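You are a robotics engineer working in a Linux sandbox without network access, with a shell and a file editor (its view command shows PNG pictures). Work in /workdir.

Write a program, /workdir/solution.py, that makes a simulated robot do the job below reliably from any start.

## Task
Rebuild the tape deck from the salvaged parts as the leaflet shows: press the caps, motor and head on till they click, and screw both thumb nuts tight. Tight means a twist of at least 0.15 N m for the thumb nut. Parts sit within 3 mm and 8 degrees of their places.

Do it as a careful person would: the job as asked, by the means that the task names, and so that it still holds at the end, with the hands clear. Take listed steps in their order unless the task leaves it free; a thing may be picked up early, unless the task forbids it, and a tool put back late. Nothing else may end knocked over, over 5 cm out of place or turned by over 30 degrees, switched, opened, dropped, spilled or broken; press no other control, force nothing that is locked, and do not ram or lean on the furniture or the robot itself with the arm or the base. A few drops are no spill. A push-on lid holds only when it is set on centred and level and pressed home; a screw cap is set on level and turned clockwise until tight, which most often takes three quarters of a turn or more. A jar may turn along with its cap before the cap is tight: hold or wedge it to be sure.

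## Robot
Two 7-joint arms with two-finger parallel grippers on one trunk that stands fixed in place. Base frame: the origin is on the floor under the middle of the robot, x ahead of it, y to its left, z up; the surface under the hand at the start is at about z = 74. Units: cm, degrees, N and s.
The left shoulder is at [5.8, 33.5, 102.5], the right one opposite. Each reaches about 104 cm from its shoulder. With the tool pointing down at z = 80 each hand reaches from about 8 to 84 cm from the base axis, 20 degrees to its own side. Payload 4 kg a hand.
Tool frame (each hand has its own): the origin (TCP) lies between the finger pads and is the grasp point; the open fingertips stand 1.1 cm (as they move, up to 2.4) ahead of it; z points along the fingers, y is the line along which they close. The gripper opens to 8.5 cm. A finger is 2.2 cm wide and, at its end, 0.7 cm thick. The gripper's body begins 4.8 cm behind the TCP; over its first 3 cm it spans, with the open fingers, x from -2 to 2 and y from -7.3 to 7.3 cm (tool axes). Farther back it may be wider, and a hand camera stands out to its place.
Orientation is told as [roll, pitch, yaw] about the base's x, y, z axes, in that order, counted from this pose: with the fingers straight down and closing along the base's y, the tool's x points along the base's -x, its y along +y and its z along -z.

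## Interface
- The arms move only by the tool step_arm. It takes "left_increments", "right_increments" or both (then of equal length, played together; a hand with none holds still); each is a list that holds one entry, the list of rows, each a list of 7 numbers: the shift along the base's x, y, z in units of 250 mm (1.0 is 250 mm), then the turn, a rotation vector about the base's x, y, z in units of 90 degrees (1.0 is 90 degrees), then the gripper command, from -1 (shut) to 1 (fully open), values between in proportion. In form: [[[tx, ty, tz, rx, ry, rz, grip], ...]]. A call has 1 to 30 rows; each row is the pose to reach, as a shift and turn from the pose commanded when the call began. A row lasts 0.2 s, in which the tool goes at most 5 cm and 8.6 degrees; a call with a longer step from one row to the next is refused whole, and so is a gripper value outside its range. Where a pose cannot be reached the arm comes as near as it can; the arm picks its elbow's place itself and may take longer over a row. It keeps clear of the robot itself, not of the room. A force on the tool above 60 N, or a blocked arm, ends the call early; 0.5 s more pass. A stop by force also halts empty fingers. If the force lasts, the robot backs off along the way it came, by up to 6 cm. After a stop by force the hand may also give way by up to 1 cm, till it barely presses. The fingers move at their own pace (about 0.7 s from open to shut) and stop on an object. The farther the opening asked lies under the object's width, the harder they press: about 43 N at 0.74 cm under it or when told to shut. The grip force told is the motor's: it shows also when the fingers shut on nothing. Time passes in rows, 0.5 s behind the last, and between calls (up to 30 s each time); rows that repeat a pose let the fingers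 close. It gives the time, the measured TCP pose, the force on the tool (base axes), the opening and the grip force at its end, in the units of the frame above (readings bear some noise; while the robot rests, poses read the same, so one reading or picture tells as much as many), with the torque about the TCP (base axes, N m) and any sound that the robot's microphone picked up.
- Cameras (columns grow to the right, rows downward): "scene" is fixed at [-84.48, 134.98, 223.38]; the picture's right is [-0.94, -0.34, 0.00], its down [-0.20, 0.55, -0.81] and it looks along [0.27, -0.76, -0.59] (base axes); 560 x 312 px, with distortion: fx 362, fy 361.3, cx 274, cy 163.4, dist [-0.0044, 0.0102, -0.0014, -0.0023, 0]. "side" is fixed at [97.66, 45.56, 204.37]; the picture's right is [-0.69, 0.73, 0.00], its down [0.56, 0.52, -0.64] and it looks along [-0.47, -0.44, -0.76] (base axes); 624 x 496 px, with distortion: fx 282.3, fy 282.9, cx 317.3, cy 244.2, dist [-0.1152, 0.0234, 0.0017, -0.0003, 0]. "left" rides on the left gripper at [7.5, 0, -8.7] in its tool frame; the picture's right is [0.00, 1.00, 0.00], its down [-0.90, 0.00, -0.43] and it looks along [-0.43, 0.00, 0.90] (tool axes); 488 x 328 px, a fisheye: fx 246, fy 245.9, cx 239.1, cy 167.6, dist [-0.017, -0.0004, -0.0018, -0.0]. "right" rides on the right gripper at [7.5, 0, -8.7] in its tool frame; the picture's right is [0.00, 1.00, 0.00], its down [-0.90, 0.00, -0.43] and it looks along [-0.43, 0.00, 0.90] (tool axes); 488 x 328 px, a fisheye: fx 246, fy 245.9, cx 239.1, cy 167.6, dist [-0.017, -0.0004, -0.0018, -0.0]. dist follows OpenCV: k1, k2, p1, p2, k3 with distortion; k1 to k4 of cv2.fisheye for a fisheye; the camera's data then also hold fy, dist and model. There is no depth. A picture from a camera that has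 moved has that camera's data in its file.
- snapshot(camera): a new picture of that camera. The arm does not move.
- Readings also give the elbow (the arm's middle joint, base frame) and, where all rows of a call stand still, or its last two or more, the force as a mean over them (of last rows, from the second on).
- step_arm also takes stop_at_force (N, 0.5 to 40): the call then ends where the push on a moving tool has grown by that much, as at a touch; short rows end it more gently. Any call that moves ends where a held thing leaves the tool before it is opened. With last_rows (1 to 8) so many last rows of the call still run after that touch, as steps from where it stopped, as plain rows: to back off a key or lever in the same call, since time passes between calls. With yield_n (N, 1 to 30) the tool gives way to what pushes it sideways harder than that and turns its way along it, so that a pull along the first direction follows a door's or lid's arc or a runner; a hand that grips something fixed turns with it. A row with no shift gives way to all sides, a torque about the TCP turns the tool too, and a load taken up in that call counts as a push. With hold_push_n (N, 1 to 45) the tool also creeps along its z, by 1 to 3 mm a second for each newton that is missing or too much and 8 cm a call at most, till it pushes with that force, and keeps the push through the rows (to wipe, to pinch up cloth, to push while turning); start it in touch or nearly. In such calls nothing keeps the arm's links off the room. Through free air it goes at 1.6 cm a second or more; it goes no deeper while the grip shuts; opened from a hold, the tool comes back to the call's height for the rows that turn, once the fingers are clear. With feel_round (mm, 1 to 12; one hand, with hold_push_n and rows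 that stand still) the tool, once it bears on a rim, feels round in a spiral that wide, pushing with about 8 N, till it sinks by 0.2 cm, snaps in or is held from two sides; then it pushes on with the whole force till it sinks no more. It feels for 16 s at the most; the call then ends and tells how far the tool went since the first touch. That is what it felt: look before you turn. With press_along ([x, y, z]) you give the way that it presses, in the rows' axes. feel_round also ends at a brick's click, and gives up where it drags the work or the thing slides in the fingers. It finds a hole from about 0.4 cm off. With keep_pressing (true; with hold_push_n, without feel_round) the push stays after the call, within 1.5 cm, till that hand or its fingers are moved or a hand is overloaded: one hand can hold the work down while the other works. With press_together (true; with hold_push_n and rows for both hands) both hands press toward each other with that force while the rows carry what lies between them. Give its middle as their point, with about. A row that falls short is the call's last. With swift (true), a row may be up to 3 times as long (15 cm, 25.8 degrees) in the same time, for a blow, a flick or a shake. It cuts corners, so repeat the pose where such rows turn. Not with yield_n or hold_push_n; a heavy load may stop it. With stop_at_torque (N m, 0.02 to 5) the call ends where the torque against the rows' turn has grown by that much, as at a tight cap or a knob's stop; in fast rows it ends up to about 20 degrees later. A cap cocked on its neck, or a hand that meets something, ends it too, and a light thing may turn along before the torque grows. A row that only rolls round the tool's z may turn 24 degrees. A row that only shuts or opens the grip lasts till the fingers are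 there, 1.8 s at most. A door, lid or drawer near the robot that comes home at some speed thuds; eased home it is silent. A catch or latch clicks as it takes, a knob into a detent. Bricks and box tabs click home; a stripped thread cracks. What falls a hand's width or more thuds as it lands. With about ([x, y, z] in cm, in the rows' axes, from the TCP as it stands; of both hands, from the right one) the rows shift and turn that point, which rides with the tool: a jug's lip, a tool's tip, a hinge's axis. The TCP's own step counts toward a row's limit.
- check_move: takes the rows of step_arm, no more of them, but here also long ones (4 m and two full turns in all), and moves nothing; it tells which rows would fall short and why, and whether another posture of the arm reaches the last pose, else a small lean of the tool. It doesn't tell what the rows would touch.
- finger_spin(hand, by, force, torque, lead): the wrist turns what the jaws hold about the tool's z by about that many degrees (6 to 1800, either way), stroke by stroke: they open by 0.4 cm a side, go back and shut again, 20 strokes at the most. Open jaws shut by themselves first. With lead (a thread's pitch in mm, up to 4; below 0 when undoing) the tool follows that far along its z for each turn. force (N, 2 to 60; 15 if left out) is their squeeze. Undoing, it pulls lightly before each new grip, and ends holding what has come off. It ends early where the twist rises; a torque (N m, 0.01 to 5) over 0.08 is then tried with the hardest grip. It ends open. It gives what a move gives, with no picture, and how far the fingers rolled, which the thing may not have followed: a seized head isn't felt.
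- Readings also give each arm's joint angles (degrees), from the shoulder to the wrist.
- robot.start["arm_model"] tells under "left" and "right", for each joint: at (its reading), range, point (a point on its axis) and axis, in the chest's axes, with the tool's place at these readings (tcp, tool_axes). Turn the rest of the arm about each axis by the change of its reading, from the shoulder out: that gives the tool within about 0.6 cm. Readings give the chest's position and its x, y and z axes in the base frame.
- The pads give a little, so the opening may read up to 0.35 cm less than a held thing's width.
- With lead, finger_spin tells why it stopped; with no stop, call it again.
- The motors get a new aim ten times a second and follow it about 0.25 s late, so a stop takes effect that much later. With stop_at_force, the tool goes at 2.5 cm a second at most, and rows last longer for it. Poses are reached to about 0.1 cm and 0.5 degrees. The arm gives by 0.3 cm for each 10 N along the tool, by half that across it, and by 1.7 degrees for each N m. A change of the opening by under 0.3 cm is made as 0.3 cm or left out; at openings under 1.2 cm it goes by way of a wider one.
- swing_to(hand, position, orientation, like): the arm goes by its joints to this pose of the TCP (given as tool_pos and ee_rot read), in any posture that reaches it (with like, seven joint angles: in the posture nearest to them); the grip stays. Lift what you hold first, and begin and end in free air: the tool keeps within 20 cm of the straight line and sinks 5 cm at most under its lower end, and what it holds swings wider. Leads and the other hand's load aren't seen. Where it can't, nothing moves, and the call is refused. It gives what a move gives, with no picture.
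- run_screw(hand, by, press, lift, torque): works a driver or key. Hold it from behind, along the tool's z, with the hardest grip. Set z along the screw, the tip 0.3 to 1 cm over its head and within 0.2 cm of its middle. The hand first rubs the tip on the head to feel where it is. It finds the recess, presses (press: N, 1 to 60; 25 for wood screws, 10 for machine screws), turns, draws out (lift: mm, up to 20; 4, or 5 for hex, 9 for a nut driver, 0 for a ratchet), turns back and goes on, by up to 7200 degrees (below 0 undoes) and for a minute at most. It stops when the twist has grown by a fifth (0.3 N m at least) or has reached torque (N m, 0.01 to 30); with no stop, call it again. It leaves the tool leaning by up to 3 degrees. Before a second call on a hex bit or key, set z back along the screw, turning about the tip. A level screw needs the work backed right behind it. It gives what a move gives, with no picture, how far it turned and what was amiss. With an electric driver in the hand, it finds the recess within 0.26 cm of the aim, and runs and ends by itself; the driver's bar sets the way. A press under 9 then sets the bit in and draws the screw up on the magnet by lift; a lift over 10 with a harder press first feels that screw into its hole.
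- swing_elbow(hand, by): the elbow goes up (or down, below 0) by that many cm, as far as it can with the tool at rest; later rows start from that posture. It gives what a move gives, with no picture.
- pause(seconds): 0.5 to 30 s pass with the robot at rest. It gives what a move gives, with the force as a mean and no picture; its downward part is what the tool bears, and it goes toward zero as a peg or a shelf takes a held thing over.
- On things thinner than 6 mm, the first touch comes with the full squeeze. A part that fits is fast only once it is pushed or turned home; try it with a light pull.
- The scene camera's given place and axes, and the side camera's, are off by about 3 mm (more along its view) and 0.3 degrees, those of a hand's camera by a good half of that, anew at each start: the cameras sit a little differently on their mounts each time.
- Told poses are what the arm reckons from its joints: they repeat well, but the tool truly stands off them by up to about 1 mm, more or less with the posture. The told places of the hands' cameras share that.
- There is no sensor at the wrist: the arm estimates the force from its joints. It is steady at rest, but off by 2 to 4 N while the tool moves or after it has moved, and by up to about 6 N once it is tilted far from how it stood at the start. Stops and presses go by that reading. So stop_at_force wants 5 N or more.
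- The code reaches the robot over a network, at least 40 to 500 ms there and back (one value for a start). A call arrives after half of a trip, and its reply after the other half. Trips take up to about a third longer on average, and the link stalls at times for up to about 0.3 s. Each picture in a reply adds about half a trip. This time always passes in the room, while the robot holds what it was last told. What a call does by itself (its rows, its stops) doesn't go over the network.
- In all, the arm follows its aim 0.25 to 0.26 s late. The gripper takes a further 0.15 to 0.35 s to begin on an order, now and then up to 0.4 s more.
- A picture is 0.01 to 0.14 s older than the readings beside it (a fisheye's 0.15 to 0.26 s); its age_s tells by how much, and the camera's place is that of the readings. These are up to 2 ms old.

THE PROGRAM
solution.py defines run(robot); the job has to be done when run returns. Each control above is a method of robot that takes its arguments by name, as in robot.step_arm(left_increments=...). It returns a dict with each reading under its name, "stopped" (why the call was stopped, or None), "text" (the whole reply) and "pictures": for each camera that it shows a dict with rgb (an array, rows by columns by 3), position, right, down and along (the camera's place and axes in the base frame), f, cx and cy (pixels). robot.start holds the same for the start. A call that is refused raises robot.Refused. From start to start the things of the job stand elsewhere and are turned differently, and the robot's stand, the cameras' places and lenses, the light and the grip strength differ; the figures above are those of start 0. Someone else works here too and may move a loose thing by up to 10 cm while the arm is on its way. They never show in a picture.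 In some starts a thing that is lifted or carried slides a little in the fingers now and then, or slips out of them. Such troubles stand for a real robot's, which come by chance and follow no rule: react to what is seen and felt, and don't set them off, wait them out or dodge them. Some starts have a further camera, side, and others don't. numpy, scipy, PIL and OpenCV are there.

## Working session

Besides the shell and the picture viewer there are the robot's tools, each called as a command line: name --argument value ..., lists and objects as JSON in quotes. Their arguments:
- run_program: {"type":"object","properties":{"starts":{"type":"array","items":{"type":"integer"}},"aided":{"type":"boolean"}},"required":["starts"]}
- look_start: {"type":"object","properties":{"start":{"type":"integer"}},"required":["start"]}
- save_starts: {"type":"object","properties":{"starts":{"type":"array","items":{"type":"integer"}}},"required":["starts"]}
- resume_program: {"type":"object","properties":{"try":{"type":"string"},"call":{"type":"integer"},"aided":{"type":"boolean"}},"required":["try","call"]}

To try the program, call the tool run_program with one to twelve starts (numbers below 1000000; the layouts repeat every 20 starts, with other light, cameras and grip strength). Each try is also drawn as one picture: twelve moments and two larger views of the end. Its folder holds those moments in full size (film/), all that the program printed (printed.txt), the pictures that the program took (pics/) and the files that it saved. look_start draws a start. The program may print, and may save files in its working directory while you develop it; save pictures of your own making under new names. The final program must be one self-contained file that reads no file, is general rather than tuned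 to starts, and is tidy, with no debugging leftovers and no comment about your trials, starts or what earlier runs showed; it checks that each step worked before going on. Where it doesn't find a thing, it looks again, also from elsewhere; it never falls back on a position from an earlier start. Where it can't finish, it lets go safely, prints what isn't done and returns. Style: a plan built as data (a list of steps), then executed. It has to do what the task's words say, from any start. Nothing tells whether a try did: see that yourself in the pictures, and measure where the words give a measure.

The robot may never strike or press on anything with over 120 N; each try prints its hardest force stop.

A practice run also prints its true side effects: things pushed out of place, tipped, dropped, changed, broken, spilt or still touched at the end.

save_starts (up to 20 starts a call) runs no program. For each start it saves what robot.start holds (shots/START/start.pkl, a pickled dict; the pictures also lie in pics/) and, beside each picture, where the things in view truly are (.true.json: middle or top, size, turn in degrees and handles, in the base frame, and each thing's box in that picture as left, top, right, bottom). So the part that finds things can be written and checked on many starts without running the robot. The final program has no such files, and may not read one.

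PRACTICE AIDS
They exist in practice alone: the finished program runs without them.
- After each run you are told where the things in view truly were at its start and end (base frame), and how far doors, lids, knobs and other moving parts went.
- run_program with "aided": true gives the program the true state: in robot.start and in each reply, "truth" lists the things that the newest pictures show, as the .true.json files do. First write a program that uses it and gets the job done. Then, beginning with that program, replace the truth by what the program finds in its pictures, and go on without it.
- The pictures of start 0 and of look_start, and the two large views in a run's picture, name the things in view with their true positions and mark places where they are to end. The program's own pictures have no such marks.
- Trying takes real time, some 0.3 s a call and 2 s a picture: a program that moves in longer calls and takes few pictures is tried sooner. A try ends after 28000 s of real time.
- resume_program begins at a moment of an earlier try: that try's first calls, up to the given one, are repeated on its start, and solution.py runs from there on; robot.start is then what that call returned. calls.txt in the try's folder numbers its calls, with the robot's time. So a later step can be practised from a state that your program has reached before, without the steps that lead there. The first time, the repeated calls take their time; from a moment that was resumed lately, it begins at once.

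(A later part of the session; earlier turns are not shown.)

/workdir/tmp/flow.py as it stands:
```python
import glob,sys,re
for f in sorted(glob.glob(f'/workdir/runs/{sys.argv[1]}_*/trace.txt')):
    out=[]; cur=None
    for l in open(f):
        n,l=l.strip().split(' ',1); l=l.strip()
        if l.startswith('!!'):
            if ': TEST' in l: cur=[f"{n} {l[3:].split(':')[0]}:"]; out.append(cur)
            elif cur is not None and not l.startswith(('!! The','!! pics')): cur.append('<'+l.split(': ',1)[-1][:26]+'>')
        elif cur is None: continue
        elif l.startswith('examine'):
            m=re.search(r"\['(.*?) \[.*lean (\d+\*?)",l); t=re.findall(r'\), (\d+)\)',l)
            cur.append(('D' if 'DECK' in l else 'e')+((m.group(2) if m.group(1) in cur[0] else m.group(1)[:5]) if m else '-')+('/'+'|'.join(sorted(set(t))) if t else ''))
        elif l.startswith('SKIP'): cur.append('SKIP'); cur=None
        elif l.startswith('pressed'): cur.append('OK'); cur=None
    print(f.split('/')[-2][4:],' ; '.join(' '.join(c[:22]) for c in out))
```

run_program --starts '[84,85,86,87,88,89,90,91]' --aided true

```text
start 84: the program ran to its end; ended at 3262 s after 1429 calls; force stops 0; side effects: none; picture: runs/026_start84/film.png
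truly, at the start (base frame, cm): reel table middle [48.9, 16.4, 75.1], turned -176.0 degrees; idler gear middle [65.5, 21.9, 75.0], turned -62.0 degrees; guide roller middle [48.9, 0.6, 75.2], turned -175.0 degrees; reel table middle [47.1, 27.4, 75.1], turned -51.0 degrees; idler gear middle [77.8, 1.1, 75.0], turned 119.0 degrees; guide roller middle [63.0, -25.3, 75.2], turned -116.0 degrees; cam gear middle [47.5, 41.1, 75.0], turned -43.0 degrees; capstan flywheel middle [55.2, -33.3, 75.1], turned -177.0 degrees; pinch roller middle [55.5, -18.3, 75.0], turned -1.0 degrees; lower drum middle [44.7, -17.7, 74.9], turned 6.0 degrees; upper drum middle [70.4, -41.8, 74.8], turned 178.0 degrees; cross brace middle [72.5, 29.0, 75.8], turned -90.0 degrees; loading motor middle [56.3, 25.8, 75.2], turned 141.0 degrees; audio head middle [51.8, -25.3, 74.8], turned -101.0 degrees; drum cap middle [69.9, -32.3, 74.7], turned -47.0 degrees; reel cap middle [40.7, 21.8, 74.6], turned -13.0 degrees
truly, at the end (base frame, cm): 
The tape deck is rebuilt.
pics 218 cpu 369 real 2626

start 85: the program ran to its end; ended at 3598 s after 1456 calls; force stops 0; side effects: none; picture: runs/026_start85/film.png
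truly, at the start (base frame, cm): reel table middle [38.8, 28.2, 75.1], turned 128.0 degrees; idler gear middle [63.9, 33.6, 75.0], turned -131.0 degrees; guide roller middle [33.1, 15.7, 75.2], turned -125.0 degrees; reel table middle [45.2, 46.5, 75.1], turned 14.0 degrees; idler gear middle [52.4, 35.0, 75.0], turned -2.0 degrees; guide roller middle [28.5, -5.5, 75.2], turned -82.0 degrees; cam gear middle [48.9, 27.2, 75.0], turned 75.0 degrees; capstan flywheel middle [57.1, -15.9, 75.1], turned -33.0 degrees; pinch roller middle [32.3, -40.6, 75.0], turned 25.0 degrees; lower drum middle [30.9, 1.7, 74.9], turned 173.0 degrees; upper drum middle [38.8, -34.3, 74.8], turned -85.0 degrees; cross brace middle [57.5, 34.0, 75.8], turned -90.0 degrees; loading motor middle [62.8, 19.9, 75.2], turned -6.0 degrees; audio head middle [45.2, -30.2, 74.8], turned -41.0 degrees; drum cap middle [61.9, 0.6, 74.7], turned 28.0 degrees; reel cap middle [30.1, 11.5, 74.6], turned -26.0 degrees
truly, at the end (base frame, cm): reel table middle [42.9, 11.2, 77.7], turned 119.0 degrees; idler gear middle [43.0, 3.2, 77.6], turned 37.0 degrees; guide roller middle [48.8, 10.8, 77.8], turned -92.0 degrees; reel table middle [43.0, -1.2, 77.7], turned 105.0 degrees; idler gear middle [43.0, 6.8, 77.6], turned -6.0 degrees; guide roller middle [48.9, 0.2, 77.8], turned -82.0 degrees; cam gear middle [52.4, 14.5, 77.6], turned 74.0 degrees; capstan flywheel middle [52.7, -5.0, 77.7], turned -33.0 degrees; pinch roller middle [47.5, -4.8, 77.6], turned 23.0 degrees; lower drum middle [51.4, 5.5, 77.5], turned -168.0 degrees; upper drum middle [51.5, 5.5, 79.2], turned -84.0 degrees; cross brace middle [43.0, 5.0, 81.0], turned -90.0 degrees; loading motor middle [47.0, 15.5, 78.4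], turned -32.0 degrees; audio head middle [53.2, 0.2, 77.9], turned 90.0 degrees; drum cap middle [51.4, 5.5, 80.8], turned 28.0 degrees; thumb nut middle [43.0, -6.8, 82.1], turned 23.0 degrees
The tape deck is rebuilt.
pics 218 cpu 457 real 2891

start 86: the program ran to its end; ended at 2719 s after 1142 calls; force stops 0; side effects: none; picture: runs/026_start86/film.png
truly, at the start (base frame, cm): reel table middle [42.6, 17.3, 75.1], turned 30.0 degrees; idler gear middle [90.9, 23.5, 75.0], turned -81.0 degrees; guide roller middle [79.9, -7.4, 75.2], turned 121.0 degrees; reel table middle [57.3, 27.8, 75.1], turned -121.0 degrees; idler gear middle [77.1, 17.4, 75.0], turned -10.0 degrees; guide roller middle [66.9, -28.7, 75.2], turned -120.0 degrees; cam gear middle [60.2, 39.8, 75.0], turned -162.0 degrees; capstan flywheel middle [48.5, -18.3, 75.1], turned -86.0 degrees; pinch roller middle [74.2, -35.5, 75.0], turned 114.0 degrees; lower drum middle [67.3, -21.9, 74.9], turned -14.0 degrees; upper drum middle [44.5, -5.5, 74.8], turned -173.0 degrees; cross brace middle [72.5, 29.0, 75.8], turned -90.0 degrees; loading motor middle [79.2, 9.4, 75.2], turned 80.0 degrees; audio head middle [63.6, -16.0, 74.8], turned -172.0 degrees; drum cap middle [43.1, 10.5, 74.7], turned 16.0 degrees; reel cap middle [48.8, 29.7, 74.6], turned 39.0 degrees
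truly, at the end (base frame, cm): reel table middle [58.0, -6.2, 77.7], turned 29.0 degrees; idler gear middle [58.0, -1.8, 77.6], turned -111.0 degrees; guide roller middle [63.9, -4.8, 77.8], turned 97.0 degrees; reel table middle [58.0, 6.2, 77.7], turned -121.0 degrees; idler gear middle [58.0, 1.8, 77.6], turned -17.0 degrees; guide roller middle [63.8, 5.9, 77.8], turned -112.0 degrees; cam gear middle [67.4, 9.5, 77.6], turned -171.0 degrees; capstan flywheel middle [67.6, -9.9, 77.7], turned -85.0 degrees; pinch roller middle [62.6, -9.8, 77.6], turned 172.0 degrees; lower drum middle [66.4, 0.6, 77.5], turned -15.0 degrees; upper drum middle [66.4, 0.5, 79.2], turned -174.0 degrees; cross brace middle [58.1, 0.1, 81.0], turned -90.0 degrees; loading motor middle [62.0, 10.5, 78.4], turned 110.0 degrees; audio head middle [68.2, -4.8, 77.9], turned -90.0 degrees; drum cap middle [66.4, 0.5, 80.8], turned 15.0 degrees; thumb nut middle [58.0, 11.8, 82.1], turned -120.0 degrees
The tape deck is rebuilt.
pics 167 cpu 318 real 2306

start 87: the program ran to its end; ended at 5385 s after 2070 calls; force stops 0; side effects: none; picture: runs/026_start87/film.png
truly, at the start (base frame, cm): reel table middle [28.1, 10.5, 75.1], turned 17.0 degrees; idler gear middle [72.7, 14.5, 75.0], turned -78.0 degrees; guide roller middle [49.3, -46.2, 75.2], turned 164.0 degrees; reel table middle [43.3, 17.5, 75.1], turned 158.0 degrees; idler gear middle [65.7, 27.7, 75.0], turned -33.0 degrees; guide roller middle [34.6, -8.1, 75.2], turned 46.0 degrees; cam gear middle [39.8, 27.5, 75.0], turned 162.0 degrees; capstan flywheel middle [31.6, -17.3, 75.1], turned 31.0 degrees; pinch roller middle [48.7, -40.1, 75.0], turned -162.0 degrees; lower drum middle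 [38.9, -31.8, 74.9], turned 17.0 degrees; upper drum middle [36.4, -42.6, 74.8], turned -38.0 degrees; cross brace middle [57.5, 19.0, 75.8], turned -90.0 degrees; loading motor middle [28.5, -6.9, 75.2], turned 167.0 degrees; audio head middle [47.2, -29.9, 74.8], turned 136.0 degrees; drum cap middle [30.8, -33.1, 74.7], turned -20.0 degrees; reel cap middle [53.5, 14.3, 74.6], turned -21.0 degrees
truly, at the end (base frame, cm): 
The tape deck is rebuilt.
pics 348 cpu 653 real 4066

start 88: the program ran to its end; ended at 3355 s after 1381 calls; force stops 0; side effects: none; picture: runs/026_start88/film.png
truly, at the start (base frame, cm): reel table middle [37.9, -5.6, 75.1], turned 36.0 degrees; idler gear middle [42.9, 14.0, 75.0], turned -90.0 degrees; guide roller middle [44.2, -7.5, 75.2], turned 65.0 degrees; reel table middle [50.5, 28.8, 75.1], turned 103.0 degrees; idler gear middle [72.7, 10.9, 75.0], turned 125.0 degrees; guide roller middle [49.2, -42.4, 75.2], turned 28.0 degrees; cam gear middle [60.3, 33.0, 75.0], turned 12.0 degrees; capstan flywheel middle [37.8, -32.0, 75.1], turned 157.0 degrees; pinch roller middle [65.3, -30.5, 75.0], turned 9.0 degrees; lower drum middle [42.2, -14.9, 74.9], turned 133.0 degrees; upper drum middle [60.1, -55.3, 74.8], turned 0.0 degrees; cross brace middle [67.5, 24.0, 75.8], turned -90.0 degrees; loading motor middle [43.2, 20.3, 75.2], turned -55.0 degrees; audio head middle [42.1, -25.1, 74.8], turned -89.0 degrees; drum cap middle [50.8, -30.3, 74.7], turned 108.0 degrees; reel cap middle [63.2, 20.7, 74.6], turned -53.0 degrees
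truly, at the end (base frame, cm): reel table middle [53.0, -11.2, 77.7], turned 30.0 degrees; idler gear middle [53.0, -3.2, 77.6], turned -90.0 degrees; guide roller middle [58.8, 0.9, 77.8], turned -54.0 degrees; reel table middle [53.0, 1.2, 77.7], turned 103.0 degrees; idler gear middle [53.0, -6.8, 77.6], turned 171.0 degrees; guide roller middle [58.8, -9.7, 77.8], turned 66.0 degrees; cam gear middle [62.4, 4.6, 77.6], turned 13.0 degrees; capstan flywheel middle [62.7, -14.9, 77.7], turned -157.0 degrees; pinch roller middle [57.5, -14.8, 77.6], turned 70.0 degrees; lower drum middle [61.4, -4.4, 77.5], turned 146.0 degrees; upper drum middle [75.6, -71.2, 76.7], turned -65.0 degrees; cross brace middle [53.1, -4.9, 81.0], turned -90.0 degrees; loading motor middle [57.0, 5.5, 78.4], turned 30.0 degrees; audio head middle [63.2, -9.8, 77.9], turned 90.0 degrees; drum cap middle [61.4, -4.5, 80.8], turned 108.0 degrees; reel cap middle [53.0, -11.2, 79.5], turned -53.0 degrees
SKIP upper drum it was not found 1034
The tape deck is rebuilt.
pics 239 cpu 493 real 2801

start 89: the program ran to its end; ended at 3077 s after 1279 calls; force stops 0; side effects: none; picture: runs/026_start89/film.png
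truly, at the start (base frame, cm): reel table middle [45.2, 37.9, 75.1], turned 65.0 degrees; idler gear middle [32.2, -7.9, 75.0], turned -32.0 degrees; guide roller middle [49.1, -21.9, 75.2], turned -119.0 degrees; reel table middle [33.3, 7.1, 75.1], turned -90.0 degrees; idler gear middle [44.0, 19.1, 75.0], turned 91.0 degrees; guide roller middle [58.6, -34.9, 75.2], turned 161.0 degrees; cam gear middle [37.5, 21.1, 75.0], turned -125.0 degrees; capstan flywheel middle [42.8, -38.8, 75.1], turned 101.0 degrees; pinch roller middle [58.6, -28.8, 75.0], turned 8.0 degrees; lower drum middle [38.1, -24.3, 74.9], turned -108.0 degrees; upper drum middle [66.5, -10.1, 74.8], turned -90.0 degrees; cross brace middle [62.5, 29.0, 75.8], turned -90.0 degrees; loading motor middle [36.1, -0.4, 75.2], turned -107.0 degrees; audio head middle [53.9, -18.9, 74.8], turned 120.0 degrees; drum cap middle [73.0, -33.6, 74.7], turned 136.0 degrees; reel cap middle [43.8, 24.2, 74.6], turned 41.0 degrees
truly, at the end (base frame, cm): reel table middle [48.0, -6.2, 77.7], turned 66.0 degrees; idler gear middle [48.0, -1.8, 77.6], turned -31.0 degrees; guide roller middle [53.8, 5.8, 77.8], turned -99.0 degrees; reel table middle [48.0, 6.2, 77.7], turned -98.0 degrees; idler gear middle [48.0, 1.9, 77.6], turned 91.0 degrees; guide roller middle [53.8, -4.7, 77.8], turned 159.0 degrees; cam gear middle [57.4, 9.5, 77.6], turned -126.0 degrees; capstan flywheel middle [57.6, -9.9, 77.7], turned 116.0 degrees; pinch roller middle [52.4, -9.8, 77.6], turned -52.0 degrees; lower drum middle [56.4, 0.5, 77.5], turned -46.0 degrees; upper drum middle [56.5, 0.5, 79.2], turned -90.0 degrees; cross brace middle [48.1, 0.1, 81.0], turned -90.0 degrees; loading motor middle [52.0, 10.5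, 78.4], turned -149.0 degrees; audio head middle [58.2, -4.8, 77.9], turned -90.0 degrees; drum cap middle [56.4, 0.5, 80.8], turned 149.0 degrees; reel cap middle [48.0, 6.2, 79.5], turned 42.0 degrees
The tape deck is rebuilt.
pics 203 cpu 379 real 2490

start 90: the program ran to its end; ended at 3382 s after 1524 calls; force stops 0; side effects: none; picture: runs/026_start90/film.png
truly, at the start (base frame, cm): reel table middle [40.8, 7.2, 75.1], turned 121.0 degrees; idler gear middle [48.5, 1.9, 75.0], turned 122.0 degrees; guide roller middle [50.3, 16.4, 75.2], turned -29.0 degrees; reel table middle [45.8, 23.3, 75.1], turned 141.0 degrees; idler gear middle [84.5, 31.7, 75.0], turned 56.0 degrees; guide roller middle [47.1, -24.8, 75.2], turned 13.0 degrees; cam gear middle [44.4, 41.8, 75.0], turned 82.0 degrees; capstan flywheel middle [46.6, -11.2, 75.1], turned 66.0 degrees; pinch roller middle [57.0, -46.7, 75.0], turned 2.0 degrees; lower drum middle [73.8, -16.2, 74.9], turned -164.0 degrees; upper drum middle [66.5, -28.5, 74.8], turned -94.0 degrees; cross brace middle [72.5, 34.0, 75.8], turned -90.0 degrees; loading motor middle [60.6, 38.1, 75.2], turned -27.0 degrees; audio head middle [76.5, -30.8, 74.8], turned 31.0 degrees; drum cap middle [45.9, -3.3, 74.7], turned -13.0 degrees; reel cap middle [55.5, 41.0, 74.6], turned -43.0 degrees
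truly, at the end (base frame, cm): reel table middle [58.0, -1.2, 77.7], turned 96.0 degrees; idler gear middle [58.0, 6.8, 77.6], turned 123.0 degrees; guide roller middle [63.9, 10.8, 77.8], turned -37.0 degrees; reel table middle [58.0, 11.3, 77.7], turned 143.0 degrees; cam gear middle [67.4, 14.5, 77.6], turned 104.0 degrees; capstan flywheel middle [67.6, -5.0, 77.7], turned 62.0 degrees; lower drum middle [66.4, 5.5, 77.5], turned -104.0 degrees; upper drum middle [66.5, 5.5, 79.2], turned -64.0 degrees; cross brace middle [58.1, 5.0, 81.0], turned -90.0 degrees; loading motor middle [62.0, 15.5, 78.4], turned 129.0 degrees; reel cap middle [58.0, 11.2, 79.5], turned -44.0 degrees
SKIP thumb nut it was not found 1521
The tape deck is rebuilt.
pics 278 cpu 399 real 2679

start 91: the program ran to its end; ended at 2921 s after 1210 calls; force stops 0; side effects: none; picture: runs/026_start91/film.png
truly, at the start (base frame, cm): reel table middle [59.9, 26.8, 75.1], turned -78.0 degrees; idler gear middle [50.7, 30.3, 75.0], turned 1.0 degrees; guide roller middle [52.4, -32.7, 75.2], turned 38.0 degrees; reel table middle [40.7, 27.0, 75.1], turned 99.0 degrees; idler gear middle [39.4, 36.7, 75.0], turned -19.0 degrees; guide roller middle [68.7, -1.2, 75.2], turned 23.0 degrees; cam gear middle [45.6, 41.6, 75.0], turned 178.0 degrees; capstan flywheel middle [66.1, -17.8, 75.1], turned 31.0 degrees; pinch roller middle [57.7, -29.3, 75.0], turned 107.0 degrees; lower drum middle [56.5, -17.1, 74.9], turned 161.0 degrees; upper drum middle [39.8, -38.3, 74.8], turned -168.0 degrees; cross brace middle [67.5, 34.0, 75.8], turned -90.0 degrees; loading motor middle [68.7, 15.2, 75.2], turned 68.0 degrees; audio head middle [71.6, -25.4, 74.8],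 turned 104.0 degrees; drum cap middle [64.3, -24.7, 74.7], turned 42.0 degrees; reel cap middle [74.7, 30.8, 74.6], turned -129.0 degrees
truly, at the end (base frame, cm): reel table middle [53.0, 11.2, 77.7], turned -36.0 degrees; idler gear middle [53.0, 6.8, 77.6], turned 10.0 degrees; guide roller middle [55.6, -4.8, 77.3], turned 29.0 degrees; reel table middle [53.0, -1.2, 77.7], turned 67.0 degrees; idler gear middle [53.0, 3.2, 77.6], turned -23.0 degrees; guide roller middle [58.8, 10.8, 77.8], turned 8.0 degrees; cam gear middle [62.4, 14.5, 77.6], turned -137.0 degrees; capstan flywheel middle [62.6, -5.0, 77.7], turned -144.0 degrees; pinch roller middle [57.5, -4.8, 77.6], turned 48.0 degrees; lower drum middle [61.4, 5.5, 77.5], turned 167.0 degrees; upper drum middle [61.5, 5.5, 79.2], turned -168.0 degrees; cross brace middle [53.0, 5.1, 81.0], turned -90.0 degrees; loading motor middle [57.0, 15.5, 78.4], turned 109.0 degrees; audio head middle [63.2, 0.2, 77.9], turned -180.0 degrees; drum cap middle [61.4, 5.5, 80.8], turned 42.0 degrees; reel cap middle [53.0, 11.2, 79.5], turned -127.0 degrees
SKIP guide roller no hand can take it 836
The tape deck is rebuilt.
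pics 182 cpu 360 real 2448
```

```bash
cd /workdir; python3 tmp/flow.py 026 | cut -c1-220 | head -150
```

```text
start84 178 reel table: e0/0 OK ; 559 pinch roller: e90/90 e0 OK ; 646 guide roller: e0/0 e0/180 OK ; 724 guide roller: e90/90 <no hand could take it wher> e90/90 e0/180 OK ; 888 upper drum: D8*/9 e0/0 OK ; 989 drum cap:
start85 90 idler gear: e0/0 D0*/0 e0/0 OK ; 203 idler gear: e120/120 <no hand could take it wher> e120/120 e0/0 OK ; 343 reel table: e132*/0|125 e128/128 e0/0 OK ; 650 audio head: e90/90 <no hand could take it wher> e90/
start86 104 idler gear: e0/0 D0*/0 e0/0 OK ; 460 cam gear: e0/0 OK ; 675 guide roller: D0*/0 e0/0 OK ; 868 cross brace: e4* e0 ; 925 cross brace: e0 ; 954 cross brace: e1* e0 OK
start87 104 idler gear: e0/0 D0*/0 e0/0 OK ; 243 reel table: e0/0 D0*/0 e0/0 OK ; 384 reel cap: e0/0 e-/90 D-/90 e-/90 e0/90 OK ; 810 motor: e90/90 <no hand could take it wher> e90/90 e90/90 e0/0 OK ; 982 flywheel: e43*/
start88 118 idler gear: e120/120 e0/0 OK ; 489 guide roller: e0/0 D90*/90 e90/0|90 e90/0|90 e0/0 OK ; 654 guide roller: e90/90 e90/90 e0/0 OK ; 768 lower drum: e19*/20 <no hand could take it wher> e0/0 OK ; 857 upper dru
start89 137 reel table: e0/0 e0/0 OK ; 260 reel cap: D0*/0 e0/0 OK ; 987 cross brace: e0 <no hand could take it wher> e0 ; 1035 cross brace: e16* e0 ; 1089 cross brace: e6* e0 OK ; 1168 thumb nut: e0 e90 OK
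start90 182 reel table: e0/0 OK ; 360 cam gear: D26*/27 <no hand could take it wher> e41*/38 e0/0 OK ; 767 drum cap: e0/0 OK ; 832 cross brace: e1* e0 ; 888 cross brace: e0* <it slipped out of the fing> e0* e0 ; 970 cros
start91 91 idler gear: e0/0 e0/0 OK ; 211 reel table: e0/0 OK ; 416 flywheel: D180* e180/180 e90/90 e90/90 e0/0 OK ; 801 guide roller: D90*/90 SKIP ; 851 lower drum: e0/0 OK ; 967 cross brace: e0 ; 994 cross brace: e10* 
```

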